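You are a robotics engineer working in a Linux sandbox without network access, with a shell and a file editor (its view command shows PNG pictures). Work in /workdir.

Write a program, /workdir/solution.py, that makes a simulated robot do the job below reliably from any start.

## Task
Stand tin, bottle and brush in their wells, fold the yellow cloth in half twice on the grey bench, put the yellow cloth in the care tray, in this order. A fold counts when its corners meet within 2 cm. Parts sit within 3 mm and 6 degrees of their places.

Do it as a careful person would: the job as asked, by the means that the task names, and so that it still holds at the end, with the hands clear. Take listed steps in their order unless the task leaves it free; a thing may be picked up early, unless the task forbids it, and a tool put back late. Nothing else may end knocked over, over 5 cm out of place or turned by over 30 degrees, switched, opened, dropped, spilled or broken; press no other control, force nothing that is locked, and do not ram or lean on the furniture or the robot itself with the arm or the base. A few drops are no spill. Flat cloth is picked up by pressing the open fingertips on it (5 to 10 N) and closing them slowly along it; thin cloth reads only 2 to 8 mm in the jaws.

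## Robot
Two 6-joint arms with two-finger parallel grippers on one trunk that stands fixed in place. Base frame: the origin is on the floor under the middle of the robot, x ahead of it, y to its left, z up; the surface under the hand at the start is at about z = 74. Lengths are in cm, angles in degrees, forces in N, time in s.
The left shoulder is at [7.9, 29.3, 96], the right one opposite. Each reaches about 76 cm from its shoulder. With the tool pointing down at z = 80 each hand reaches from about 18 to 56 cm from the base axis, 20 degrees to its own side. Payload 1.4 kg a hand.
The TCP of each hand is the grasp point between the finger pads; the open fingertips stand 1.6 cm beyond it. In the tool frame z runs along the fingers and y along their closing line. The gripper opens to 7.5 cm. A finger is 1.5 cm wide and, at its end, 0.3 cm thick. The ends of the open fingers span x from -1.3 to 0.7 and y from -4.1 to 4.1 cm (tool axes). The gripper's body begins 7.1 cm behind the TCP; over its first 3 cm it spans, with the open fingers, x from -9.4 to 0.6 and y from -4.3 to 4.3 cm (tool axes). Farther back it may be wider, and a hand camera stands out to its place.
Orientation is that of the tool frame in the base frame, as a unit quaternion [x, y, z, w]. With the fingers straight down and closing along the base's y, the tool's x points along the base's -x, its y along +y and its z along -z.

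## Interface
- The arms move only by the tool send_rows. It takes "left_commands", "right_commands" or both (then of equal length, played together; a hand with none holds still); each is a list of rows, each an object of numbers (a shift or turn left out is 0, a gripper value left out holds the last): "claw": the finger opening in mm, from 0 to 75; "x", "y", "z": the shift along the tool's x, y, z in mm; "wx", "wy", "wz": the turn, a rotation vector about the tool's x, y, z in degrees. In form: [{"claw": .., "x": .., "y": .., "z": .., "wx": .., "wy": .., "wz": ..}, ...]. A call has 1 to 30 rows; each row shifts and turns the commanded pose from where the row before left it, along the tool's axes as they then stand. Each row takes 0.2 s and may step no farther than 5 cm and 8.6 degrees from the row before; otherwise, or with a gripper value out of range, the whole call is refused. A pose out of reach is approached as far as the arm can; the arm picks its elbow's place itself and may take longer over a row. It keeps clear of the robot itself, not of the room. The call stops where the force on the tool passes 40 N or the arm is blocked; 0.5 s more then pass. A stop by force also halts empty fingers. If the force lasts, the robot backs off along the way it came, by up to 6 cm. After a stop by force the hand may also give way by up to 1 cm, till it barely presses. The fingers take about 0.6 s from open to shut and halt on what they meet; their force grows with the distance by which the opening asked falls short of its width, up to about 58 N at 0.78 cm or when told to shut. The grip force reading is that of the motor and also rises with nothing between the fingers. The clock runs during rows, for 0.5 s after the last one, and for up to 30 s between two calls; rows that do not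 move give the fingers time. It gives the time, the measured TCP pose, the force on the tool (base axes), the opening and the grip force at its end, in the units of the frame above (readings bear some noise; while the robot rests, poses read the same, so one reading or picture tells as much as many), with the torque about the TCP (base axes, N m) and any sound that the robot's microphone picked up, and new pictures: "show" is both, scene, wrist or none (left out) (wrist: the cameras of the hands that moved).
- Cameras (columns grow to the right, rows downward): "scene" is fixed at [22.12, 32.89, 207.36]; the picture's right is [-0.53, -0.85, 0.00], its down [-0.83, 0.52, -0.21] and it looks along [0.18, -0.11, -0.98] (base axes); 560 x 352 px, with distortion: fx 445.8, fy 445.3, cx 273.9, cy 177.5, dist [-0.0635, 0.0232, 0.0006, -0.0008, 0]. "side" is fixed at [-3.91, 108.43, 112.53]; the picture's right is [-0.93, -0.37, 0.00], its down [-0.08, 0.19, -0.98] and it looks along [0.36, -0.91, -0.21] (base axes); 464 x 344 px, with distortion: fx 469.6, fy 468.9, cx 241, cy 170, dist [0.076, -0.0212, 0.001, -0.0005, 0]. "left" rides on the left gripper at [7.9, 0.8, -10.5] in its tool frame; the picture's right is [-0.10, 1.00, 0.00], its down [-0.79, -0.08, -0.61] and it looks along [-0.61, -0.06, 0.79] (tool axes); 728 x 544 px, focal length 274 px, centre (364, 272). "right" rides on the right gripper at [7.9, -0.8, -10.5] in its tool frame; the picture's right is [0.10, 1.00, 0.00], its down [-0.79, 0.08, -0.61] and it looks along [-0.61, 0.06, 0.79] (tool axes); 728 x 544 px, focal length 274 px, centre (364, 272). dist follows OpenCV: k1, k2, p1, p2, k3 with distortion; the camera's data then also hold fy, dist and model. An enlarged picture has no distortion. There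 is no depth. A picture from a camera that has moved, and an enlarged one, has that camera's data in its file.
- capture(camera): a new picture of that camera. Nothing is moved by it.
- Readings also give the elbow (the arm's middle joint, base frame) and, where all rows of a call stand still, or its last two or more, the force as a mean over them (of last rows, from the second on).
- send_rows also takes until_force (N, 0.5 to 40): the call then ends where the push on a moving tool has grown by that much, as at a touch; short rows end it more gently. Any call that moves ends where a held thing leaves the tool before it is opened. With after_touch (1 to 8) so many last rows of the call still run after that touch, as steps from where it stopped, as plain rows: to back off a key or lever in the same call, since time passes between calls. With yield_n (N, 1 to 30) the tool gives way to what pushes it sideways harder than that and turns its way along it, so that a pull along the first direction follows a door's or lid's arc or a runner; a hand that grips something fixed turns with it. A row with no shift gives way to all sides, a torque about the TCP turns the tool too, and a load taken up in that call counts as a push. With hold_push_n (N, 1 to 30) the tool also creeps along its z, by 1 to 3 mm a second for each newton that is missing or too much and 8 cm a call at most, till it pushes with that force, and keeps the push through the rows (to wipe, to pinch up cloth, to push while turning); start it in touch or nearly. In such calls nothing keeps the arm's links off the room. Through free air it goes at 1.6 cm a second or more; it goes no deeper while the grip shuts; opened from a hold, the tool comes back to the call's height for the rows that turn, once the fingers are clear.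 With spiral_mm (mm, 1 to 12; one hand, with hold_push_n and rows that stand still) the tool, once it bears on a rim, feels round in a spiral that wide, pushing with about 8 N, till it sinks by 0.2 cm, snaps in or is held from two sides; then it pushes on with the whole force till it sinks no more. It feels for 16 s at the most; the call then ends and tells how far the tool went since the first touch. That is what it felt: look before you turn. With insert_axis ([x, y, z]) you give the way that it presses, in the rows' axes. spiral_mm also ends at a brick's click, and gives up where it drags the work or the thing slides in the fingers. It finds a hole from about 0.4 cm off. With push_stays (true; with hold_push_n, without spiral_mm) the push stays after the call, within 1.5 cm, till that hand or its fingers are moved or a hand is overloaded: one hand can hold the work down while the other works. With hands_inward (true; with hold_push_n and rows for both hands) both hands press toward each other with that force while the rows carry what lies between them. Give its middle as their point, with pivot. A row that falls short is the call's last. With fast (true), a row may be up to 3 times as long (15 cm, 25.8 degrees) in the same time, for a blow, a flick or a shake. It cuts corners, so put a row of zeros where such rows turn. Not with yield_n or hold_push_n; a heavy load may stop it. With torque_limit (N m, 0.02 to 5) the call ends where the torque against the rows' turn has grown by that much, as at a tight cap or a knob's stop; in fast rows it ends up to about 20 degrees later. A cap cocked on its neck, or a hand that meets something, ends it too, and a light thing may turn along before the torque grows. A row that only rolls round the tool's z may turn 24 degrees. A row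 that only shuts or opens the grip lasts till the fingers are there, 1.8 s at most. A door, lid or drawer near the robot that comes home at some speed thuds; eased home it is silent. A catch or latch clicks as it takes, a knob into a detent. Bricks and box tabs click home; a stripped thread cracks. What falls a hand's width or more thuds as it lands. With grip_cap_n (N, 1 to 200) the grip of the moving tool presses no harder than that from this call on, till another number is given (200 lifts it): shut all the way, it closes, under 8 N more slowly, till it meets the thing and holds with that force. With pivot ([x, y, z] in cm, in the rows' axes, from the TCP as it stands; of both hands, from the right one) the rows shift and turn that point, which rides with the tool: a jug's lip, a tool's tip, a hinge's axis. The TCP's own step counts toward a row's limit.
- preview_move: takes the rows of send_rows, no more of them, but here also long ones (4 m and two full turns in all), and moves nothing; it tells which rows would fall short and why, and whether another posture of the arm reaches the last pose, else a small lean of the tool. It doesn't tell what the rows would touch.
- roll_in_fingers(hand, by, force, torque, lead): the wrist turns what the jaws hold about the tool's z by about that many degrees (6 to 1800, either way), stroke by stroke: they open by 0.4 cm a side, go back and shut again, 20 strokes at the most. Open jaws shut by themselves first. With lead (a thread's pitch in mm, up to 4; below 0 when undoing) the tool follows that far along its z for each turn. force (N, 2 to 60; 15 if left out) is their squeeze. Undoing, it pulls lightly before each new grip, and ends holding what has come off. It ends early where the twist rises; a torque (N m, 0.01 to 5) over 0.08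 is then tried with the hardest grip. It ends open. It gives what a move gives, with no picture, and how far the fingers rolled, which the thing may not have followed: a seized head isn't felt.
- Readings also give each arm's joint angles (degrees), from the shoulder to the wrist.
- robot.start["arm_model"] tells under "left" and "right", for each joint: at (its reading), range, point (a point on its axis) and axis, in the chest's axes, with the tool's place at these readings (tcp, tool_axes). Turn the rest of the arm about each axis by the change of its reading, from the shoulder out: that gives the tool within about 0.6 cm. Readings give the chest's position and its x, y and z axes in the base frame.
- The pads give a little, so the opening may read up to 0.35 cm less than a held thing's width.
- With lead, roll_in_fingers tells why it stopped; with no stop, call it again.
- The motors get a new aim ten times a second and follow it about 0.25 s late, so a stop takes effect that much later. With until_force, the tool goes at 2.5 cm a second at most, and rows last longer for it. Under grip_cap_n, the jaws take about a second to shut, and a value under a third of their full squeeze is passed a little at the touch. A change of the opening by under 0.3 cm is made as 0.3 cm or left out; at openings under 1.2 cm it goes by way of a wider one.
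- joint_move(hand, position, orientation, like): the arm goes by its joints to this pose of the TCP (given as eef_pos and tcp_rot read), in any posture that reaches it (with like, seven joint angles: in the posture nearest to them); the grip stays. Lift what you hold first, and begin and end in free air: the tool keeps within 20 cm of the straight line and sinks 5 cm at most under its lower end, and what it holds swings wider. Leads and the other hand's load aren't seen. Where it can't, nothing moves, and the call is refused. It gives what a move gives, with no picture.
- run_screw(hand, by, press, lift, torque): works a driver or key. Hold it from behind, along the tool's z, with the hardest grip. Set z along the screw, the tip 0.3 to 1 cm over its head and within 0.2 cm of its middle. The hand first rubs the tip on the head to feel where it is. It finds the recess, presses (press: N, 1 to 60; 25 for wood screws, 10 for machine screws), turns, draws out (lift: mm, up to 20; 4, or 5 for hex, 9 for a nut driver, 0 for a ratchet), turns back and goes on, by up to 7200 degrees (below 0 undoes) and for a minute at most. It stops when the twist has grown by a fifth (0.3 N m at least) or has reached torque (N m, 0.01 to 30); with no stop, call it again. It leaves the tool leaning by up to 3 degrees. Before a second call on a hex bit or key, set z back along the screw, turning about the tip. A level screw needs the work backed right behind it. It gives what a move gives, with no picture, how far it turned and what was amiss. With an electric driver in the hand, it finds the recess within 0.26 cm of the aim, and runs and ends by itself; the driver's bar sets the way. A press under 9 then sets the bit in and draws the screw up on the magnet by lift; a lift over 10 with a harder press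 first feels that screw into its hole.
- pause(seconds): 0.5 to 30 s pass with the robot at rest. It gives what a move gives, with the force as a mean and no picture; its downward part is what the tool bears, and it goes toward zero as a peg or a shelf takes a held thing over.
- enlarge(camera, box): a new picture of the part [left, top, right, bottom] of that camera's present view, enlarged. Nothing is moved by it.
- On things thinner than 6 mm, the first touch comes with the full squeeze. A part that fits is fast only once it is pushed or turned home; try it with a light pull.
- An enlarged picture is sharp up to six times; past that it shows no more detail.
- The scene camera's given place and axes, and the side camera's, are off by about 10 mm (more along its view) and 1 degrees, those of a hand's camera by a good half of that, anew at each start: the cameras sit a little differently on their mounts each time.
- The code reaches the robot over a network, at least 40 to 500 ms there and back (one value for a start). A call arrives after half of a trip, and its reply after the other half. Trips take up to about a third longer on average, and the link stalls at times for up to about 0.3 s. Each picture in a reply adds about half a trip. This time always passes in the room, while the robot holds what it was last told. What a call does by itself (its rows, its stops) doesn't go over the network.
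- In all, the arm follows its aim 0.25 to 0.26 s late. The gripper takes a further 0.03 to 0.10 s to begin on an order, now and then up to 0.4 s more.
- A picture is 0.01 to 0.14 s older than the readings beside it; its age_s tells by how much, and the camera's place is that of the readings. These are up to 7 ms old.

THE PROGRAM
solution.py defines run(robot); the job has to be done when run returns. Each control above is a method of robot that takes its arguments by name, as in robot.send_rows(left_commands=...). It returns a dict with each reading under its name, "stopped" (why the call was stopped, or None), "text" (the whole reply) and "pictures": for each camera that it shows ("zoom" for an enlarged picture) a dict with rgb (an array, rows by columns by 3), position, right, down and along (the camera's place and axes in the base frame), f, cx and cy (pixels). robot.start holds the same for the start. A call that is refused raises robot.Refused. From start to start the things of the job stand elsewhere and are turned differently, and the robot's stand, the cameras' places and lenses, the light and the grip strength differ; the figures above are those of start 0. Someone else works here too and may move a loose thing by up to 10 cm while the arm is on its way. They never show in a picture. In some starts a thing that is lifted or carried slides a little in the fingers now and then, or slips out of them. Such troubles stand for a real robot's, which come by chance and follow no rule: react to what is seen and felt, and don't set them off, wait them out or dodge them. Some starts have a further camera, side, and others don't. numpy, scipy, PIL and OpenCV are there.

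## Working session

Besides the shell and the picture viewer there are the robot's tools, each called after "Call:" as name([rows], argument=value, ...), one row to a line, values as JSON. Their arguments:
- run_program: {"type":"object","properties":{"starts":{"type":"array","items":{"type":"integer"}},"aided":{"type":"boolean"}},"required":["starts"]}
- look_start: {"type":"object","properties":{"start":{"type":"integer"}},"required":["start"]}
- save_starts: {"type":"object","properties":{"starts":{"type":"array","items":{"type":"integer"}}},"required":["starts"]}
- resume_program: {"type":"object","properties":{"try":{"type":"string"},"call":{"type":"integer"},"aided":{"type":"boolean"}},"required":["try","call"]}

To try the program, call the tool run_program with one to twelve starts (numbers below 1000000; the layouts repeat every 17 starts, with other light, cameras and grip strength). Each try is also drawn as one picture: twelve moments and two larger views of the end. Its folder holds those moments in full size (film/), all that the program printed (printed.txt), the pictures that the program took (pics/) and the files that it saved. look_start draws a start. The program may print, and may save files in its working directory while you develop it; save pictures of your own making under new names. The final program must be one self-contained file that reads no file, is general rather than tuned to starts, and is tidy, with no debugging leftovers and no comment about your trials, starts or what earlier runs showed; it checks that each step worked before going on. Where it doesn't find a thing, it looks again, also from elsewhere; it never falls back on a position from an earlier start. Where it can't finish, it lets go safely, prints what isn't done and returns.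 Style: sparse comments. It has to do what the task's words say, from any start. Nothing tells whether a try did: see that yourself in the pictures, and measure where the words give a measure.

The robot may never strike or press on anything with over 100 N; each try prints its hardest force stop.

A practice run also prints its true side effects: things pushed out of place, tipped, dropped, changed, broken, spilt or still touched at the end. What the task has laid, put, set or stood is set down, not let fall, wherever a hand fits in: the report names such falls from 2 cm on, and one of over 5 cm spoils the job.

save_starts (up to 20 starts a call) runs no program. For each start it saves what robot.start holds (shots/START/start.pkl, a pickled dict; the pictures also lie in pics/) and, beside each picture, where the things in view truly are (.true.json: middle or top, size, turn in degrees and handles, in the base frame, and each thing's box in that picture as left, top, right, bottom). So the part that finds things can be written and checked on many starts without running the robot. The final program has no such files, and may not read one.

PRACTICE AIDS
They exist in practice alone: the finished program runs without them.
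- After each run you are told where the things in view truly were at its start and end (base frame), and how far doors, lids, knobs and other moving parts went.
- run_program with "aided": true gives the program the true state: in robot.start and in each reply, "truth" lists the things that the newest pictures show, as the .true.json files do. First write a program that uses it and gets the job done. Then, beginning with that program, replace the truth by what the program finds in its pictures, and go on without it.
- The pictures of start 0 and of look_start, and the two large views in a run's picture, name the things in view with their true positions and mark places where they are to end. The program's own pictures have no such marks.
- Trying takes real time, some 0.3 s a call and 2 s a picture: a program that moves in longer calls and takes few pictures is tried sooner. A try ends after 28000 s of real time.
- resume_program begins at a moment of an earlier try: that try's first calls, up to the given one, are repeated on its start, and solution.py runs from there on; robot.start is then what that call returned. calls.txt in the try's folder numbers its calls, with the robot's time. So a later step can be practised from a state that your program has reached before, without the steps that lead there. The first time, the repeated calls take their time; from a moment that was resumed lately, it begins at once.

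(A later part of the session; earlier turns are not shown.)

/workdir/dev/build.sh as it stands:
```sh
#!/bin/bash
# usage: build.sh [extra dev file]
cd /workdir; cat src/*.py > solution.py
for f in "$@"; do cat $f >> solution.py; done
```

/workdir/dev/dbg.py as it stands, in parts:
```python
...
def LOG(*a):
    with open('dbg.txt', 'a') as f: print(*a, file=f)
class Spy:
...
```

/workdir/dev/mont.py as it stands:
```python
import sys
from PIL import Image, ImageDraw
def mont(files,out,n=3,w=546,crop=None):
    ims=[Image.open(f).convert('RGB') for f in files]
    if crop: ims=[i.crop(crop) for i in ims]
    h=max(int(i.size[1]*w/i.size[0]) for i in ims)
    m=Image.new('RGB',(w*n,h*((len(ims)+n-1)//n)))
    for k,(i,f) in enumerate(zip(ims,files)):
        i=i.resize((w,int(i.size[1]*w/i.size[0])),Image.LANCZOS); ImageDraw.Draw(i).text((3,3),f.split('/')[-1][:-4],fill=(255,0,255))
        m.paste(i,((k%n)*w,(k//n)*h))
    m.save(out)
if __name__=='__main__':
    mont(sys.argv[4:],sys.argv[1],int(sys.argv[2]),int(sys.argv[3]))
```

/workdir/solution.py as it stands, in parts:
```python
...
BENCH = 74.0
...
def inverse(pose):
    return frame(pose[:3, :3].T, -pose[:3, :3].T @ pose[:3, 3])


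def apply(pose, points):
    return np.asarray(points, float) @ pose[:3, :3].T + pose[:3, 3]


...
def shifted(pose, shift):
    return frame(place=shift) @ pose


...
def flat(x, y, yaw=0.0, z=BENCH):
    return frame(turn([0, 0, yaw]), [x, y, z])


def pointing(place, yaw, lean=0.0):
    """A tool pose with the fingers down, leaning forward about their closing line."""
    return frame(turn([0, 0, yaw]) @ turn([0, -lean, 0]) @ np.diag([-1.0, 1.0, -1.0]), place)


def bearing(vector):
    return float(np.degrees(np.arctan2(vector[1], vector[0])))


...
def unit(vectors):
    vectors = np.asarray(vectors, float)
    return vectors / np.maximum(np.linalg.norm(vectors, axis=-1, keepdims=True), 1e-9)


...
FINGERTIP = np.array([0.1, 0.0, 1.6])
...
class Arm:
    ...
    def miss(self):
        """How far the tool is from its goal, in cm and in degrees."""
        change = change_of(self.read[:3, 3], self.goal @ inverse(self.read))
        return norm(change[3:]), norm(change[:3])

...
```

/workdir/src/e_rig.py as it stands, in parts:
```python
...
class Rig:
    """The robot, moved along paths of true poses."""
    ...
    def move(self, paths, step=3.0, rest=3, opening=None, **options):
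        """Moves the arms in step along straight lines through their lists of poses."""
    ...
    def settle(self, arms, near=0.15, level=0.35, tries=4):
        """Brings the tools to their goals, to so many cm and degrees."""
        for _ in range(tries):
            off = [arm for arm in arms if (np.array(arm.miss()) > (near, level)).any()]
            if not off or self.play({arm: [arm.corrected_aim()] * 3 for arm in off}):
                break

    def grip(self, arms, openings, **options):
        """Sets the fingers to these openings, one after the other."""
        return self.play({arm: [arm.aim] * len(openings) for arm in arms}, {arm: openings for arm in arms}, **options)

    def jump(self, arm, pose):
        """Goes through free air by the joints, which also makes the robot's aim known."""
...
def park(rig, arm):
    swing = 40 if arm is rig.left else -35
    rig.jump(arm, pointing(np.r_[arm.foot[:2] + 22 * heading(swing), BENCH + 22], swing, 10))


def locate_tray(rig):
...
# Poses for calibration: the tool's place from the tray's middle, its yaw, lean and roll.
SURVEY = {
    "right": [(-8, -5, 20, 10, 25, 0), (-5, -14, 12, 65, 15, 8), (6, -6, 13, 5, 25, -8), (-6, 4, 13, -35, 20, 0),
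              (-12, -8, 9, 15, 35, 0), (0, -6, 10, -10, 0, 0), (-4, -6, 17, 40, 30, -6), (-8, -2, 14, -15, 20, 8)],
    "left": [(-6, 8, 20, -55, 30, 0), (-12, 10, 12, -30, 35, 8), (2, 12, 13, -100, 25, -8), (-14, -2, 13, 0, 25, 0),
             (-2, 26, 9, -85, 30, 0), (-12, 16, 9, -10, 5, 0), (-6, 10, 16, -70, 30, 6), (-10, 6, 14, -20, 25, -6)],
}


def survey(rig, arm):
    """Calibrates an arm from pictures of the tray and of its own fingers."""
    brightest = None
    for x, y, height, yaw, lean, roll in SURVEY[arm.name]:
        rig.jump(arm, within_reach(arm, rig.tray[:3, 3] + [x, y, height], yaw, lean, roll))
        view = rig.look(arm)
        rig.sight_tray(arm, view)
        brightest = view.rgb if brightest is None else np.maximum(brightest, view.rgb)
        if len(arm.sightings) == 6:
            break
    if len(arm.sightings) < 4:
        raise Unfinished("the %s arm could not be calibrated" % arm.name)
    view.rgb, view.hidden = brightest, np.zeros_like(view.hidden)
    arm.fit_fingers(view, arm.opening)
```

Call:
run_program(starts=[0,9,4], aided=true)

```text
start 0: the program ran to its end; ended at 127 s after 115 calls; force stops 0; side effects: none; picture: runs/008_start0/film.png
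truly, at the start (base frame, cm): green wax tin middle [28.4, 0.7, 75.2], turned -108.0 degrees; wooden polishing brush middle [29.3, -17.4, 75.4], turned 47.0 degrees; leather cream bottle middle [30.2, -25.4, 77.4], turned -87.0 degrees; yellow cloth middle [41.6, 27.6, 74.1], its own corners [[28.5, 45.5, 74.1], [23.9, 15.6, 74.1], [53.9, 10.4, 74.1], [58.4, 40.3, 74.1]], 100% lying open; grey bench top [63.8, 0.3, 74.0], turned -90.0 degrees; care tray top [47.5, -7.0, 74.6], turned -90.0 degrees; wooden care tray middle [47.5, -14.2, 75.2], turned -90.0 degrees
truly, at the end (base frame, cm): green wax tin middle [28.4, 0.7, 75.2], turned -108.0 degrees; wooden polishing brush middle [26.9, -10.9, 75.4], turned 48.0 degrees; leather cream bottle middle [30.2, -25.4, 77.4], turned -87.0 degrees; yellow cloth middle [41.6, 27.6, 74.1], its own corners [[28.5, 45.5, 74.1], [23.9, 15.6, 74.1], [53.9, 10.4, 74.1], [58.4, 40.3, 74.1]], 100% lying open; grey bench top [63.8, 0.3, 74.0], turned -90.0 degrees; care tray top [47.5, -7.0, 74.6], turned -90.0 degrees; wooden care tray middle [47.5, -14.2, 75.2], turned -90.0 degrees

start 9: the program ran to its end; ended at 164 s after 118 calls; force stops 0; side effects: none; picture: runs/008_start9/film.png
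truly, at the start (base frame, cm): green wax tin middle [27.8, -16.7, 75.2], turned -108.0 degrees; wooden polishing brush middle [30.3, -30.4, 75.4], turned 147.0 degrees; leather cream bottle middle [28.3, -40.7, 77.4], turned -88.0 degrees; yellow cloth middle [46.8, 11.5, 74.1], its own corners [[34.3, 29.8, 74.1], [28.7, 0.1, 74.1], [58.5, -6.1, 74.1], [64.0, 23.6, 74.1]], 100% lying open; grey bench top [63.7, -14.7, 74.0], turned -90.0 degrees; care tray top [47.5, -22.0, 74.6], turned -90.0 degrees; wooden care tray middle [47.5, -29.2, 75.2], turned -90.0 degrees
truly, at the end (base frame, cm): green wax tin middle [27.8, -16.7, 75.2], turned -108.0 degrees; wooden polishing brush middle [30.3, -30.4, 75.4], turned 147.0 degrees; leather cream bottle middle [28.3, -40.7, 77.4], turned -88.0 degrees; yellow cloth middle [46.8, 11.5, 74.1], its own corners [[34.3, 29.8, 74.1], [28.7, 0.1, 74.1], [58.5, -6.1, 74.1], [64.0, 23.6, 74.1]], 100% lying open; grey bench top [63.7, -14.7, 74.0], turned -90.0 degrees; care tray top [47.5, -22.0, 74.6], turned -90.0 degrees; glue brush middle [4.2, 65.6, 76.3], turned -170.0 degrees; wooden care tray middle [47.5, -29.2, 75.2], turned -90.0 degrees

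start 4: the program ran to its end; ended at 161 s after 121 calls; force stops 0; side effects: none; picture: runs/008_start4/film.png
truly, at the start (base frame, cm): green wax tin middle [39.8, -11.7, 75.2], turned -80.0 degrees; wooden polishing brush middle [40.3, -25.4, 75.4], turned -136.0 degrees; leather cream bottle middle [42.4, -36.7, 77.4], turned -73.0 degrees; yellow cloth middle [53.2, 19.4, 74.1], its own corners [[37.5, 35.1, 74.1], [37.6, 4.8, 74.1], [67.9, 4.3, 74.1], [67.9, 34.5, 74.1]], 100% lying open; grey bench top [73.7, -9.7, 74.0], turned -90.0 degrees; care tray top [57.5, -17.0, 74.6], turned -90.0 degrees; wooden care tray middle [57.5, -24.2, 75.2], turned -90.0 degrees
truly, at the end (base frame, cm): green wax tin middle [39.8, -11.7, 75.2], turned -80.0 degrees; wooden polishing brush middle [40.3, -25.4, 75.4], turned -136.0 degrees; leather cream bottle middle [42.5, -37.5, 77.4], turned -75.0 degrees; yellow cloth middle [53.2, 19.4, 74.1], its own corners [[37.5, 35.1, 74.1], [37.6, 4.8, 74.1], [67.9, 4.3, 74.1], [67.9, 34.5, 74.1]], 100% lying open; grey bench top [73.7, -9.7, 74.0], turned -90.0 degrees; care tray top [57.5, -17.0, 74.6], turned -90.0 degrees; glue brush middle [14.2, 70.6, 76.3], turned -170.0 degrees; white charger middle [27.7, 81.8, 86.6], turned -90.0 degrees; wooden care tray middle [57.5, -24.2, 75.2], turned -90.0 degrees
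```

```bash
cd /workdir; for s in 0 9 4; do echo == $s; grep -v '^  #' runs/008_start$s/dbg.txt | grep -v joints; done; grep -A1 joints runs/008_start0/dbg.txt | grep joints | head -24
```

```text
== 0
tray [-0.93  2.48  0.  ] -0.017059862452148872
sighting right 0 hits 312 share 0.98 predicted miss [ 0.81 -6.38  1.74 -0.57  3.48  1.02]
sighting right 1 hits 290 share 0.90 predicted miss [-1.35 -0.43  0.08 -0.58 -0.45 -0.36]
sighting right 2 hits 155 share 0.97 predicted miss [-0.16 -0.18  0.08 -0.6  -1.4  -0.99]
sighting right 3 hits 273 share 0.89 predicted miss [ 0.91  0.75  0.48 -0.97  0.25 -0.66]
sighting right 4 hits 267 share 0.88 predicted miss [ 0.09 -0.22  0.46 -0.56 -0.19 -0.03]
sighting right 5 hits 263 share 0.99 predicted miss [-0.03  0.3   0.14 -0.28  0.09  0.04]
errors [ 0.01  0.52 -0.08 -6.8  -0.53  2.09 -0.03 -0.61  0.13 -3.89  2.62  0.3  -0.04  0.06 -0.36 -0.18  0.22  0.51] mount [ 0.29  0.18 -0.18 -0.19  0.25  0.6 ]
settle [0.41 0.27 0.15 0.2  0.79 0.43 0.23 0.48]
settle [0.16 0.05 0.07 0.12 0.17 0.37 0.18 0.15]
sighting right 6 hits 239 share 0.91 predicted miss [-0.26  0.41  0.07 -0.02  0.   -0.05]
settle [0.51 0.53 0.11 0.09 0.46 1.   0.43 0.25]
settle [0.25 0.26 0.25 0.29 0.35 0.31 0.5  0.4 ]
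sighting right 7 hits 314 share 0.97 predicted miss [-0.03 -0.09 -0.05 -0.09  0.08 -0.01]
settle [0.13 0.1  0.11 0.08 0.33 0.31 0.42 0.28]
settle [0.13 0.13 0.12 0.13 0.33 0.34 0.21 0.21]
sighting right 8 hits 290 share 0.94 predicted miss [-0.2   0.05 -0.17  0.11 -0.06  0.07]
settle [0.95 0.96 0.26 0.58 2.16 1.16 0.18 0.7 ]
settle [0.78 0.47 0.37 0.36 0.45 0.94 0.09 0.09]
sighting right 9 hits 200 share 0.94 predicted miss [-0.1   0.35 -0.17 -0.59 -0.39 -0.27]
sighting left 0 hits 311 share 0.92 predicted miss [-0.57 -3.43 -1.07 -1.05  2.44  0.13]
sighting left 1 hits 284 share 0.80 predicted miss [-0.22 -1.65  0.3  -1.07  0.15  0.44]
sighting left 2 hits 217 share 0.72 predicted miss [ 1.86 -0.1   0.54 -0.53 -0.85 -0.82]
sighting left 3 hits 329 share 0.93 predicted miss [ 0.19 -0.28 -0.4   0.38 -0.42 -0.29]
sighting left 4 hits 170 share 0.53 predicted miss [-0.73  0.11  0.47 -0.19 -0.04 -0.01]
sighting left 5 hits 174 share 0.87 predicted miss [ 0.18  0.26 -0.1  -0.26 -0.04  0.16]
errors [-0.18  0.2   0.76 -3.03  1.91 -1.42 -0.05 -1.25 -0.6  -1.97  2.08  0.29 -0.19  0.31 -0.27  0.41 -0.97 -0.14] mount [-0.13  0.03  0.05  0.35 -0.61 -0.22]
settle [0.34 0.25 0.23 0.1  0.59 0.47 0.41 0.19]
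settle [0.08 0.05 0.05 0.04 0.09 0.09 0.09 0.1 ]
sighting left 6 hits 169 share 0.78 predicted miss [ 0.22 -0.44  0.46  0.13 -0.5  -0.15]
settle [0.25 0.09 0.14 0.06 0.35 0.21 0.17 0.21]
settle [0.19 0.14 0.1  0.15 0.37 0.31 0.11 0.27]
sighting left 7 hits 165 share 0.73 predicted miss [-0.01 -0.86  0.08 -0.08 -0.22 -0.45]
settle [0.42 0.43 0.19 0.11 0.42 0.54 0.39 0.21]
settle [0.32 0.14 0.15 0.11 0.59 0.26 0.22 0.19]
settle [0.05 0.12 0.18 0.27 0.4  0.13 0.48 0.13]
settle [0.75 0.69 0.24 0.23 0.76 0.73 0.39 0.39]
sighting left 8 hits 196 share 0.72 predicted miss [ 0.42  0.48 -0.55 -0.17 -0.07 -0.13]
== 9
tray [ 3.38 -3.54  0.  ] 1.174623911820143
sighting right 0 hits 335 share 1.00 predicted miss [-2.75  0.02  3.11  3.51 -3.74  0.18]
sighting right 1 hits 263 share 0.98 predicted miss [ 0.38  0.05  0.8  -1.66 -0.91  0.33]
sighting right 2 hits 273 share 0.96 predicted miss [-0.79 -0.33  0.36  0.54  0.29  0.27]
sighting right 3 hits 280 share 0.90 predicted miss [ 0.19 -0.06 -0.12 -0.08  0.02  0.02]
sighting right 4 hits 275 share 1.00 predicted miss [-0.13  0.11 -0.1   0.07 -0.03 -0.05]
sighting right 5 hits 249 share 0.99 predicted miss [ 0.07  0.2  -0.04 -0.02  0.02  0.04]
errors [ 0.13  0.32  0.4  -0.73 -1.74  2.83  0.07 -0.61  1.34  3.27 -3.85  0.07 -0.22 -0.09  0.05 -0.04  0.21 -0.12] mount [ 0.   -0.02  0.02 -0.02  0.21 -0.07]
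settle [0.21 0.07 0.05 0.03 0.21 0.26 0.19 0.15]
settle [0.25 0.06 0.25 0.05 0.14 0.23 0.25 0.07]
sighting right 6 hits 253 share 0.92 predicted miss [-0.3   0.24  0.19 -0.03  0.1   0.02]
settle [0.21 0.09 0.07 0.07 0.25 0.24 0.23 0.12]
settle [0.15 0.16 0.16 0.21 0.21 0.29 0.21 0.21]
sighting right 7 hits 325 share 0.99 predicted miss [ 0.06  0.14 -0.02  0.    0.12 -0.14]
settle [0.17 0.07 0.27 0.35 0.46 0.49 0.17 0.27]
settle [0.43 0.27 0.08 0.07 0.56 0.45 0.17 0.22]
sighting right 8 hits 294 share 0.95 predicted miss [-0.01 -0.06  0.01 -0.01  0.04  0.04]
settle [0.14 0.25 0.26 0.2  0.31 0.61 0.44 0.33]
settle [0.27 0.44 0.43 0.73 0.32 0.39 0.39 0.77]
sighting right 9 hits 225 share 0.95 predicted miss [-0.14  0.4  -0.15 -0.03 -0.19 -0.14]
sighting left 0 hits 320 share 0.92 predicted miss [-0.26  0.73  0.91  2.53 -3.39 -0.51]
sighting left 1 hits 284 share 0.87 predicted miss [-0.86  0.01  0.35  0.48 -1.4   0.42]
sighting left 2 hits 236 share 0.73 predicted miss [ 0.14  0.65  0.4   1.76  1.05 -0.03]
sighting left 3 hits 274 share 0.82 predicted miss [ 0.63  0.19  0.11 -0.22  0.39 -0.14]
sighting left 4 hits 176 share 0.55 predicted miss [-0.1   0.21  0.36  0.08  0.26 -0.05]
sighting left 5 hits 243 share 0.84 predicted miss [-0.16  0.36 -0.25 -0.11  0.14  0.14]
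errors [ 0.15  0.6  -0.06 -0.12 -0.76 -0.41  0.08 -0.76  1.52  1.74 -4.47 -0.2  -0.12  0.04 -0.4   0.03 -0.3  -0.45] mount [ 0.02 -0.08 -0.34  0.01 -0.27 -0.4 ]
settle [0.42 0.2  0.19 0.32 0.29 0.09 0.38 0.51]
settle [0.2  0.09 0.1  0.25 0.09 0.09 0.09 0.45]
sighting left 6 hits 191 share 0.82 predicted miss [-0.03  0.09  0.26  0.28  0.1   0.13]
settle [0.86 0.6  0.53 0.19 1.18 0.87 0.91 0.35]
settle [0.38 0.24 0.23 0.24 0.13 0.35 0.35 0.47]
sighting left 7 hits 249 share 0.79 predicted miss [-0.08  0.04  0.23  0.15  0.05  0.06]
settle [0.5  0.26 0.14 0.12 0.69 0.51 0.27 0.3 ]
settle [0.68 0.32 0.27 0.38 0.9  0.34 0.33 0.68]
settle [0.32 0.1  0.27 0.35 0.38 0.25 0.5  0.46]
settle [1.09 0.4  0.49 0.31 1.21 0.47 0.7  0.56]
sighting left 8 hits 184 share 0.58 predicted miss [-0.06 -0.07  0.09 -0.09 -0.07  0.04]
== 4
tray [-2.08  1.32  0.  ] 1.2612041717669669
sighting right 0 hits 353 share 0.98 predicted miss [-2.26 -0.24  0.32 -2.    1.24  0.04]
sighting right 1 hits 280 share 0.88 predicted miss [-1.15  1.32 -0.16  0.41  0.44 -0.49]
sighting right 2 hits 294 share 0.93 predicted miss [-1.1  -0.92  0.42 -0.3  -0.57 -0.03]
sighting right 3 hits 257 share 0.84 predicted miss [ 0.27 -0.06  0.08 -0.06  0.04  0.12]
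sighting right 4 hits 267 share 0.99 predicted miss [-0.08  0.27 -0.16  0.18 -0.02 -0.04]
sighting right 5 hits 238 share 0.96 predicted miss [ 0.18  0.26 -0.08  0.02  0.05 -0.03]
errors [ 0.17  0.34  0.75 -0.45 -2.46 -0.53  0.01 -0.91  1.77 -1.8   0.44 -0.06 -0.42 -0.17 -0.04  0.08  0.16 -0.03] mount [-0.11 -0.02  0.15  0.07  0.17  0.06]
settle [0.17 0.29 0.43 0.14 0.37 0.38 0.55 0.21]
settle [0.28 0.31 0.3  0.41 0.06 0.06 0.06 0.55]
sighting right 6 hits 245 share 0.89 predicted miss [-0.29  0.26  0.16 -0.11  0.15 -0.11]
settle [0.67 0.43 0.29 0.56 0.84 0.74 0.41 0.89]
settle [0.68 0.15 0.06 0.05 1.13 0.35 0.1  0.1 ]
sighting right 7 hits 301 share 0.93 predicted miss [-0.03  0.15 -0.16 -0.06 -0.04 -0.18]
settle [0.46 0.16 0.16 0.12 0.85 0.44 0.26 0.31]
settle [0.34 0.18 0.16 0.21 0.28 0.32 0.28 0.5 ]
sighting right 8 hits 287 share 0.94 predicted miss [-0.15  0.08 -0.21  0.   -0.04 -0.01]
settle [0.07 0.07 0.1  0.11 0.19 0.19 0.24 0.21]
settle [0.37 0.3  0.85 0.6  0.31 0.38 1.05 0.77]
sighting right 9 hits 169 share 0.94 predicted miss [-0.23  0.29 -0.17  0.05 -0.15 -0.12]
sighting left 0 hits 302 share 0.89 predicted miss [-1.95 -3.29 -0.57 -2.04  0.29  0.85]
sighting left 1 hits 266 share 0.77 predicted miss [ 0.22 -0.68 -0.16 -1.14  0.8  -0.18]
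sighting left 2 hits 265 share 0.77 predicted miss [ 0.14 -1.44  0.55 -1.16 -1.3  -0.33]
sighting left 3 hits 180 share 0.57 predicted miss [-0.36 -0.3   0.11 -0.74  0.68 -0.43]
sighting left 4 hits 195 share 0.76 predicted miss [ 0.39 -0.12 -0.36  0.07 -0.27  0.18]
sighting left 5 hits 237 share 0.79 predicted miss [ 0.04 -0.12  0.15 -0.02  0.02 -0.14]
errors [ 0.12  0.23  0.33 -3.66 -0.13 -2.78  0.02 -0.41  1.25 -4.87  0.06  0.19 -0.28  0.55 -0.26  0.78  0.21  0.24] mount [-0.3   0.1   0.06  0.66  0.22  0.24]
settle [0.08 0.16 0.4  0.26 0.42 0.72 0.66 0.3 ]
settle [0.52 0.24 0.2  0.06 0.36 0.17 0.06 0.06]
sighting left 6 hits 158 share 0.78 predicted miss [ 0.11 -0.26 -0.1   0.09 -0.31 -0.02]
settle [0.95 0.5  0.19 0.15 1.22 0.8  0.24 0.33]
settle [0.31 0.2  0.17 0.14 0.56 0.62 0.44 0.39]
sighting left 7 hits 193 share 0.77 predicted miss [ 0.29 -0.17  0.04  0.02 -0.08 -0.13]
settle [0.9  0.68 0.2  0.39 0.93 1.21 0.46 0.53]
settle [0.8  0.28 0.33 0.1  1.09 0.47 0.45 0.21]
settle [0.36 0.07 0.13 0.16 0.6  0.29 0.18 0.18]
settle [0.61 0.48 0.45 0.43 0.8  0.71 0.7  0.52]
sighting left 8 hits 143 share 0.55 predicted miss [ 0.17 -0.12 -0.05 -0.07 -0.44 -0.08]
   joints [-0.18 -0.44 -0.01 -0.32 -0.02  0.04] lead [ 0.15 -1.1   0.65 -0.55 -0.65  0.5 ]
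   joints [-0.16 -0.28 -0.1   0.05  0.11 -0.1 ] lead [-0.09 -1.54  0.65 -0.87 -0.65  0.5 ]
   joints [-0.09 -0.08 -0.11  0.04 -0.08 -0.05] lead [-0.25 -1.82  0.65 -0.87  0.39  0.5 ]
   joints [-0.13  0.02 -0.13  0.08 -0.14  0.23] lead [-0.15 -1.1  -0.65  0.55  0.48  0.5 ]
   joints [ 0.01  0.11 -0.24  0.19  0.01 -0.38] lead [-0.28 -1.1  -0.78  0.55 -0.39  0.73]
   joints [-0.   -0.11  0.32 -0.29  0.09 -0.14] lead [-0.28  0.66 -1.02  0.74 -0.39 -0.3 ]
   joints [ 0.39 -0.13 -0.65  0.35  0.07 -0.22] lead [-0.15 -1.1   0.65  0.55  0.64  0.5 ]
   joints [ 0.24 -0.21 -0.44 -0.36  0.04 -0.18] lead [ 0.24 -1.23 -0.39  0.9   0.64 -0.3 ]
   joints [ 0.08 -0.3   0.29 -0.41 -0.05 -0.14] lead [ 0.48 -1.43 -0.83 -0.33  0.64 -0.48]
   joints [ 0.11 -0.35  0.    0.05 -0.02  0.05] lead [-0.15 -1.1   0.38  0.25  0.65  0.1 ]
   joints [-0.01 -0.4   0.04  0.06 -0.03  0.07] lead [ 0.09 -1.45  0.38  0.25  0.65  0.1 ]
   joints [-0.01  0.46 -0.14  0.18  0.02  0.06] lead [ 0.09 -1.85  0.38  0.25  0.65  0.1 ]
   joints [ 0.1  -0.16  0.01 -0.13 -0.09 -0.23] lead [ 0.15 -1.1   0.65 -0.55 -0.65 -0.5 ]
   joints [ 0.06 -0.16  0.05 -0.13 -0.19 -0.06] lead [ 0.25 -1.26  0.65 -0.68 -0.65 -0.73]
   joints [-0.01 -0.06 -0.04  0.    0.38  0.19] lead [ 0.25 -1.42  0.65 -0.81 -0.84 -0.73]
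   joints [ 0.15 -0.14  0.23 -0.1   0.08  0.16] lead [ 0.15 -1.1  -0.65  0.55 -0.18 -0.5 ]
   joints [-0.02  0.09  0.09  0.02  0.17  0.21] lead [ 0.3  -1.24  0.39  0.55 -0.18  0.3 ]
   joints [-0.09  0.04  0.18 -0.11  0.12 -0.05] lead [ 0.3  -1.24  0.39  0.55  0.39  0.51]
   joints [ 0.2  -2.26  2.34 -2.22 -0.06  0.21] lead [ 0.15  1.1  -0.65  0.55  0.65 -0.5 ]
   joints [ 0.03 -1.13  0.01 -0.04 -0.05  0.11] lead [ 0.35 -1.16  1.65 -1.55  0.65  0.3 ]
   joints [-0.05 -0.2  -0.19  0.21 -0.03  0.04] lead [ 0.35 -2.1   1.65 -1.55  0.65  0.41]
   joints [ 0.21 -0.01  1.75 -1.44 -0.04  0.12] lead [ 0.15  1.1  -0.65  0.55  0.14 -0.5 ]
   joints [ 0.05 -0.32 -0.22 -0.39 -0.05 -0.02] lead [ 0.36  1.1   1.1  -0.89  0.14  0.3 ]
   joints [-0.05 -0.45  0.05  0.33 -0.06  0.04] lead [ 0.36 -0.66 -0.39 -1.28  0.14  0.3 ]
```

```bash
cd /workdir && python - <<'EOF'
p='src/e_rig.py'; s=open(p).read()
a=s.index('SURVEY = {'); b=s.index('def survey')
s=s[:a]+'''SURVEY = {
    "right": [(-8, -5, 20, 10, 25, 0), (-5, -12, 15, 65, 15, 8), (4, -6, 15, 5, 25, -8), (-6, 4, 15, -35, 20, 0),
              (-12, -8, 14, 15, 35, 0), (0, -6, 14, -10, 0, 0), (-4, -6, 17, 40, 30, -6), (-8, -2, 15, -15, 20, 8)],
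    "left": [(-6, 8, 20, -55, 30, 0), (-12, 10, 14, -30, 35, 8), (2, 12, 14, -100, 25, -8), (-14, -2, 15, 0, 25, 0),
             (-2, 22, 12, -85, 30, 0), (-12, 16, 11, -10, 5, 0), (-6, 10, 16, -70, 30, 6), (-10, 6, 14, -20, 25, -6)],
}


'''+s[b:]
open(p,'w').write(s)
EOF
cat >> dev/dbg.py <<'EOF'
def TW(rig):
    O = np.array(rig.robot.truth['care tray']['top']) + [0, -7.2, -0.6]
    return rig.tray @ inverse(flat(O[0], O[1]))
def true_corners(rig):
    return apply(TW(rig), rig.robot.truth['yellow cloth']['own_corners'])
def zoom(rig, cam, P, half):
    P = apply(inverse(TW(rig)), P)
    if cam not in rig.robot.start['pictures']: return
    p = rig.robot.start['pictures'][cam]; q = np.array([p['right'], p['down'], p['along']]) @ (np.array(P) - p['position'])
    u = q[:2] / q[2] * p['f'] + [p['cx'], p['cy']]; H, W = p['rgb'].shape[:2]; a = half * p['f'] / q[2]; c = a * H / W
    u = np.clip(u, [a, c], [W - a, H - c])
    return rig.robot.enlarge(camera=cam, box=[int(u[0] - a), int(u[1] - c), int(u[0] + a), int(u[1] + c)])
def tips(arm):
    return apply(arm.pose, [[0.1, s * (arm.opening / 2 + 0.15), 1.6] for s in (-1, 1)])
def setup(robot, arms='rl'):
    robot = Spy(robot); rig = Rig(robot)
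    locate_tray(rig)
    park(rig, rig.left)
    for arm in (rig.right, rig.left):
        if arm.name[0] in arms: survey(rig, arm)
        if arm is rig.right: park(rig, arm)
    return rig
EOF
cat > dev/x2.py <<'EOF'
def tip_pose(point, yaw, lean):
    P = pointing([0, 0, 0], yaw, lean)
    return shifted(P, np.asarray(point) - apply(P, FINGERTIP))
def run(robot):
    rig = setup(robot, 'l'); arm = rig.left
    for k, (W, F, mode) in enumerate([(7.5, 7, 'hold'), (7.5, 1.6, 'pos'), (5.0, 7, 'hold')]):
        rig.robot.capture(camera='scene')
        C = true_corners(rig); LOG('corners', C.ravel())
        mid = C.mean(0); near = C[np.argsort(C[:, 0])[:2]]; near = near[np.argsort(-near[:, 1])]
        e = unit(near[1] - near[0]); inw = unit(mid - near.mean(0))
        p = near[0] + e * (7 + 8 * k) + inw * 3.0; p[2] = BENCH + 0.2
        yaw = bearing(inw)
        P = tip_pose(p, yaw, 0)
        rig.move({arm: [shifted(P, [0, 0, 6]), shifted(P, [0, 0, 0.8])]}, opening=W)
        rig.settle([arm]); LOG('tips above', tips(arm).ravel())
        if mode == 'hold':
            rig.move({arm: [shifted(P, [0, 0, -0.3])]}, step=0.4); LOG('tips touch', tips(arm).ravel())
            rig.grip([arm], [W] * 5, hold_push_n=F); LOG('tips pressed', tips(arm).ravel())
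            rig.grip([arm], np.linspace(W, W / 2, 9)[1:], hold_push_n=F, show='wrist'); LOG('tips half', tips(arm).ravel())
            rig.grip([arm], list(np.linspace(W / 2, 0, 9)[1:]) + [0, 0], hold_push_n=F, show='wrist')
        else:
            rig.move({arm: [shifted(P, [0, 0, -F])]}, step=0.4); LOG('tips pressed', tips(arm).ravel())
            rig.grip([arm], np.linspace(W, W / 2, 9)[1:], show='wrist'); LOG('tips half', tips(arm).ravel())
            rig.grip([arm], list(np.linspace(W / 2, 0, 9)[1:]) + [0, 0], show='wrist')
        LOG('tips shut', tips(arm).ravel())
        rig.move({arm: [shifted(P, [0, 0, 6])]}, step=1.0, show='wrist'); LOG('lifted', arm.opening, arm.miss())
        zoom(rig, 'side', p, 16)
        rig.jump(arm, shifted(P, [0, 0, 5]))
        rig.grip([arm], [7.5] * 3)
        rig.move({arm: [shifted(P, [0, 0, 10])]})
EOF
dev/build.sh dev/dbg.py dev/x2.py; python -c "exec(open('solution.py').read())"
```

```text
(no output)
```

Call:
run_program(starts=[0,9], aided=true)

```text
start 0: the program ran to its end; ended at 99 s after 66 calls; force stops 0; side effects: none; picture: runs/009_start0/film.png
truly, at the start (base frame, cm): green wax tin middle [28.4, 0.7, 75.2], turned -108.0 degrees; wooden polishing brush middle [29.3, -17.4, 75.4], turned 47.0 degrees; leather cream bottle middle [30.2, -25.4, 77.4], turned -87.0 degrees; yellow cloth middle [41.6, 27.6, 74.1], its own corners [[28.5, 45.5, 74.1], [23.9, 15.6, 74.1], [53.9, 10.4, 74.1], [58.4, 40.3, 74.1]], 100% lying open; grey bench top [63.8, 0.3, 74.0], turned -90.0 degrees; care tray top [47.5, -7.0, 74.6], turned -90.0 degrees; wooden care tray middle [47.5, -14.2, 75.2], turned -90.0 degrees
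truly, at the end (base frame, cm): green wax tin middle [28.4, 0.7, 75.2], turned -108.0 degrees; wooden polishing brush middle [29.3, -17.4, 75.4], turned 47.0 degrees; leather cream bottle middle [30.2, -25.4, 77.4], turned -87.0 degrees; yellow cloth middle [38.5, 27.9, 74.5], its own corners [[23.2, 42.0, 74.1], [24.5, 22.2, 74.1], [49.0, 12.0, 74.1], [53.6, 41.4, 74.1]], 85% lying open; grey bench top [63.8, 0.3, 74.0], turned -90.0 degrees; care tray top [47.5, -7.0, 74.6], turned -90.0 degrees; wooden care tray middle [47.5, -14.2, 75.2], turned -90.0 degrees

start 9: the program ran to its end; ended at 115 s after 67 calls; force stops 0; side effects: none; picture: runs/009_start9/film.png
truly, at the start (base frame, cm): green wax tin middle [27.8, -16.7, 75.2], turned -108.0 degrees; wooden polishing brush middle [30.3, -30.4, 75.4], turned 147.0 degrees; leather cream bottle middle [28.3, -40.7, 77.4], turned -88.0 degrees; yellow cloth middle [46.8, 11.5, 74.1], its own corners [[34.3, 29.8, 74.1], [28.7, 0.1, 74.1], [58.5, -6.1, 74.1], [64.0, 23.6, 74.1]], 100% lying open; grey bench top [63.7, -14.7, 74.0], turned -90.0 degrees; care tray top [47.5, -22.0, 74.6], turned -90.0 degrees; wooden care tray middle [47.5, -29.2, 75.2], turned -90.0 degrees
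truly, at the end (base frame, cm): green wax tin middle [27.8, -16.7, 75.2], turned -108.0 degrees; wooden polishing brush middle [30.3, -30.4, 75.4], turned 147.0 degrees; leather cream bottle middle [28.3, -40.7, 77.4], turned -88.0 degrees; yellow cloth middle [42.8, 12.0, 74.5], its own corners [[28.5, 26.4, 74.1], [27.2, 5.6, 74.2], [51.9, -4.3, 74.1], [58.7, 24.5, 74.1]], 84% lying open; grey bench top [63.7, -14.7, 74.0], turned -90.0 degrees; care tray top [47.5, -22.0, 74.6], turned -90.0 degrees; wooden care tray middle [47.5, -29.2, 75.2], turned -90.0 degrees; rolled leather strap middle [45.0, 15.3, 48.1], turned -90.0 degrees
```

```bash
cd /workdir; sed -n '/^corners/,$p' runs/009_start0/dbg.txt | cut -c1-200; grep -h 'lifted\|tips' runs/009_start9/dbg.txt; ls runs/009_start0/pics/*.png | tail -16
```

```text
corners [27.59 47.99 74.1  22.98 18.09 74.1  52.98 12.88 74.1  57.49 42.78 74.1 ]
  #25 send_rows t=26.4 real=5.5 {'left_commands': 18} l p=[30.13, 38.01, 76.08] F=[-0.3, 0.2, 1.1] T=[-0.03, 0.03, -0.01] w=7.49 g=0 
  #26 send_rows t=27.5 real=1.8 {'left_commands': 3} l p=[30.47, 38.06, 76.14] F=[0.1, 0.4, -0.8] T=[0.05, 0.02, 0.06] w=7.49 g=0 
  #27 send_rows t=28.7 real=2.8 {'left_commands': 3} l p=[30.69, 38.05, 76.28] F=[1.5, 1.3, -1.7] T=[0.0, 0.02, -0.01] w=7.49 g=0 
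  #28 send_rows t=29.9 real=1.8 {'left_commands': 3} l p=[30.55, 37.99, 76.31] F=[-1.0, 0.5, -1.8] T=[0.02, -0.02, -0.01] w=7.49 g=0 
tips above [28.76 36.7  75.   30.09 44.37 74.97]
  #29 send_rows t=31.6 real=6.1 {'left_commands': 6} l p=[30.56, 38.0, 75.75] F=[1.1, -0.8, 9.1] T=[0.27, -0.06, -0.07] w=7.49 g=0 
tips touch [28.77 36.71 74.43 30.12 44.39 74.44]
  #30 send_rows t=33.2 real=6.5 {'left_commands': 5, 'hold_push_n': 7} l p=[30.56, 37.99, 75.75] F=[0.5, -0.7, 10.3] T=[0.26, -0.08, -0.05] w=7.49 g=0 
tips pressed [28.77 36.7  74.43 30.12 44.38 74.44]
  #31 send_rows t=36.1 real=16.2 {'left_commands': 8, 'hold_push_n': 7, 'show': 'wrist'} l p=[30.54, 38.08, 75.73] F=[1.5, 0.4, 9.2] T=[0.04, -0.01, 0.02] w=3.70 g=1 
tips half [29.08 38.66 74.41 29.77 42.6  74.42]
  #32 send_rows t=44.0 real=45.9 {'left_commands': 10, 'hold_push_n': 7, 'show': 'wrist'} l p=[30.52, 38.1, 75.73] F=[-0.1, 0.0, 8.1] T=[0.0, -0.05, 0.0] w=0.26 g=12 
tips shut [29.35 40.38 74.42 29.45 40.93 74.42]
  #33 send_rows t=46.6 real=13.3 {'left_commands': 10, 'show': 'wrist'} l p=[30.52, 37.88, 81.58] F=[0.8, 1.0, -2.0] T=[0.02, 0.0, -0.02] w=0.26 g=12 
lifted 0.26 (0.15887306204308926, 0.23308072096436339)
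  #34 enlarge t=46.6 real=1.2 {'camera': 'side', 'box': [118, 211, 297, 344]} 
  #35 joint_move t=47.5 real=3.7 {'hand': 'left'} l p=[30.79, 38.01, 81.15] F=[-0.5, -0.1, 1.3] T=[-0.02, 0.04, 0.0] w=0.26 g=12 
  #36 send_rows t=48.4 real=4.3 {'left_commands': 2} l p=[30.89, 38.05, 81.13] F=[-0.7, -0.5, 0.6] T=[-0.04, 0.05, 0.03] w=0.26 g=12 
  #37 send_rows t=50.0 real=4.6 {'left_commands': 3} l p=[30.9, 38.05, 81.08] F=[-0.6, -0.5, 0.3] T=[0.0, 0.03, 0.01] w=7.49 g=0 
  #38 send_rows t=51.5 real=3.3 {'left_commands': 5} l p=[30.7, 37.97, 85.8] F=[0.0, 0.2, -0.9] T=[0.0, -0.05, 0.0] w=7.49 g=0 
  #39 capture t=51.5 real=1.4 {'camera': 'scene'} 
corners [24.79 42.59 74.1  21.18 23.49 74.1  50.28 14.68 74.1  54.69 44.38 74.1 ]
  #40 send_rows t=54.2 real=5.1 {'left_commands': 10} l p=[25.57, 25.09, 76.18] F=[0.1, 0.7, 0.5] T=[0.01, 0.03, -0.02] w=7.49 g=0 
  #41 send_rows t=55.4 real=2.2 {'left_commands': 3} l p=[25.89, 25.1, 76.24] F=[0.1, 1.1, -0.9] T=[-0.06, -0.01, -0.07] w=7.49 g=0 
  #42 send_rows t=56.5 real=2.3 {'left_commands': 3} l p=[26.07, 25.08, 76.47] F=[0.0, 0.4, -1.6] T=[-0.07, -0.02, -0.01] w=7.49 g=0 
  #43 send_rows t=57.7 real=1.0 {'left_commands': 3} l p=[26.04, 25.11, 76.49] F=[0.6, -1.3, -2.0] T=[0.0, -0.02, 0.03] w=7.49 g=0 
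tips above [24.51 23.62 75.   25.4  31.36 75.02]
  #44 send_rows t=60.3 real=10.0 {'left_commands': 10} l p=[25.98, 25.16, 75.85] F=[0.2, -1.0, 28.1] T=[0.64, -0.36, -0.04] w=7.49 g=0 
tips pressed [24.42 23.68 74.35 25.34 31.42 74.39]
  #45 send_rows t=63.0 real=12.6 {'left_commands': 8, 'show': 'wrist'} l p=[25.97, 25.19, 75.89] F=[0.4, 0.6, 4.3] T=[0.03, -0.1, -0.03] w=3.65 g=1 stopped in row 8 (left hand): the held thing left th
tips half [24.63 25.62 74.39 25.1  29.54 74.42]
  #46 send_rows t=70.6 real=33.9 {'left_commands': 10, 'show': 'wrist'} l p=[25.93, 25.11, 75.9] F=[-0.6, 1.3, 1.5] T=[0.02, -0.04, 0.0] w=0.31 g=19 
tips shut [24.79 27.2  74.41 24.86 27.8  74.41]
  #47 send_rows t=73.0 real=12.0 {'left_commands': 9, 'show': 'wrist'} l p=[26.1, 25.08, 81.69] F=[-0.5, -0.1, -2.2] T=[0.0, -0.07, 0.03] w=0.31 g=19 
lifted 0.31 (0.08098178780330544, 0.19866599633086562)
  #48 enlarge t=73.0 real=1.5 {'camera': 'side', 'box': [176, 206, 335, 324]} 
  #49 joint_move t=73.9 real=3.7 {'hand': 'left'} l p=[26.4, 25.07, 81.24] F=[0.9, 0.0, 2.1] T=[0.02, 0.04, 0.0] w=0.31 g=19 
  #50 send_rows t=74.9 real=4.5 {'left_commands': 2} l p=[26.48, 25.06, 81.21] F=[0.2, 0.1, 0.9] T=[-0.01, 0.02, 0.01] w=0.31 g=18 
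  #51 send_rows t=76.4 real=5.7 {'left_commands': 3} l p=[26.43, 25.09, 81.14] F=[-0.2, -1.1, 1.4] T=[-0.01, 0.06, 0.06] w=7.44 g=0 
  #52 send_rows t=78.0 real=2.9 {'left_commands': 5} l p=[26.31, 25.15, 85.94] F=[0.5, -0.9, -1.3] T=[-0.01, -0.07, 0.03] w=7.44 g=0 
  #53 capture t=78.0 real=1.3 {'camera': 'scene'} 
corners [25.09 48.39 74.1  22.98 24.59 74.1  47.38 14.68 74.1  55.09 43.68 74.1 ]
  #54 send_rows t=80.0 real=5.1 {'left_commands': 7} l p=[26.66, 22.46, 76.29] F=[0.0, -0.4, 0.8] T=[0.06, 0.05, 0.04] w=5.04 g=0 
  #55 send_rows t=81.2 real=5.2 {'left_commands': 3} l p=[26.87, 22.41, 76.31] F=[-1.0, 1.2, -1.1] T=[-0.01, 0.01, 0.02] w=5.04 g=0 
  #56 send_rows t=82.3 real=4.0 {'left_commands': 3} l p=[27.02, 22.38, 76.48] F=[0.6, 0.5, -1.7] T=[-0.01, -0.03, 0.04] w=5.04 g=0 
tips above [25.28 22.09 75.02 26.66 27.25 75.01]
  #57 send_rows t=84.1 real=8.6 {'left_commands': 6} l p=[26.86, 22.5, 75.83] F=[0.2, -0.4, 10.2] T=[0.19, -0.08, -0.01] w=5.04 g=0 
tips touch [25.12 22.22 74.36 26.49 27.38 74.37]
  #58 send_rows t=85.7 real=9.4 {'left_commands': 5, 'hold_push_n': 7} l p=[26.86, 22.51, 75.83] F=[0.0, 0.3, 10.3] T=[0.18, -0.13, 0.03] w=5.04 g=0 
tips pressed [25.12 22.23 74.36 26.5  27.39 74.37]
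  #59 send_rows t=88.5 real=16.6 {'left_commands': 8, 'hold_push_n': 7, 'show': 'wrist'} l p=[26.88, 22.56, 75.84] F=[-0.2, 1.0, 9.1] T=[-0.02, -0.08, 0.05] w=2.47 g=2 
tips half [25.47 23.53 74.37 26.19 26.21 74.39]
  #60 send_rows t=91.2 real=19.1 {'left_commands': 10, 'hold_push_n': 7, 'show': 'wrist'} l p=[26.81, 22.68, 75.9] F=[0.5, -0.3, 9.5] T=[0.02, -0.14, 0.02] w=0.24 g=53 
tips shut [25.69 24.73 74.43 25.83 25.26 74.44]
  #61 send_rows t=93.9 real=17.4 {'left_commands': 10, 'show': 'wrist'} l p=[27.12, 22.64, 82.24] F=[-0.2, -0.2, -1.7] T=[-0.01, -0.03, 0.03] w=0.24 g=53 
lifted 0.24 (0.5496367008178502, 0.538840827206361)
  #62 enlarge t=93.9 real=1.5 {'camera': 'side', 'box': [179, 202, 333, 316]} 
  #63 joint_move t=94.8 real=4.9 {'hand': 'left'} l p=[27.22, 22.55, 81.2] F=[0.1, -0.7, 1.1] T=[0.05, 0.02, 0.01] w=0.24 g=53 
  #64 send_rows t=95.8 real=4.7 {'left_commands': 2} l p=[27.36, 22.49, 81.15] F=[-0.1, -0.3, 1.4] T=[0.04, 0.03, 0.04] w=0.24 g=53 
  #65 send_rows t=97.3 real=6.3 {'left_commands': 3} l p=[27.35, 22.49, 81.14] F=[-0.2, -0.3, 1.4] T=[0.03, 0.03, 0.0] w=7.49 g=0 
  #66 send_rows t=98.9 real=3.5 {'left_commands': 5} l p=[27.21, 22.58, 86.0] F=[-0.8, -0.1, -0.1] T=[0.02, -0.03, 0.0] w=7.49 g=0 
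tips above [37.64 14.67 74.99 39.09 22.34 74.98]
tips touch [37.42 14.75 74.07 38.85 22.42 74.06]
tips pressed [37.42 14.76 74.02 38.85 22.43 74.01]
tips half [37.77 16.7  74.01 38.49 20.56 74.02]
tips shut [38.02 18.17 74.03 38.13 18.76 74.02]
lifted 0.3 (0.6975857263610153, 0.39218362063421186)
tips above [32.76  2.97 74.99 34.06 10.66 74.99]
tips pressed [32.62  3.02 73.94 33.96 10.71 73.98]
tips half [32.97  4.83 73.97 33.66  8.81 73.97]
tips shut [33.28  6.57 73.97 33.37  7.11 73.97]
lifted 0.25 (0.20873924307330735, 0.19635433231767443)
tips above [31.66 -0.81 74.98 33.3   4.23 74.99]
tips touch [31.78 -0.87 74.13 33.43  4.17 74.13]
tips pressed [31.79 -0.87 74.1  33.44  4.17 74.1 ]
tips half [32.27  0.74 74.   33.16  3.45 74.07]
tips shut [32.43  1.7  74.06 32.6   2.23 74.06]
lifted 0.25 (0.919532384595431, 0.7278739741869653)
runs/009_start0/pics/026_left.png
runs/009_start0/pics/027_scene.png
runs/009_start0/pics/036_left.png
runs/009_start0/pics/037_left.png
runs/009_start0/pics/039_left.png
runs/009_start0/pics/040_zoom.png
runs/009_start0/pics/046_scene.png
runs/009_start0/pics/053_left.png
runs/009_start0/pics/055_left.png
runs/009_start0/pics/057_left.png
runs/009_start0/pics/058_zoom.png
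runs/009_start0/pics/064_scene.png
runs/009_start0/pics/071_left.png
runs/009_start0/pics/072_left.png
runs/009_start0/pics/074_left.png
runs/009_start0/pics/075_zoom.png
```

```bash
cd /workdir && P=runs/009_start0/pics; python dev/mont.py t.png 4 480 $P/036_left.png $P/037_left.png $P/039_left.png $P/040_zoom.png $P/053_left.png $P/055_left.png $P/057_left.png $P/058_zoom.png $P/071_left.png $P/072_left.png $P/074_left.png $P/075_zoom.png
```

```text
(no output)
```

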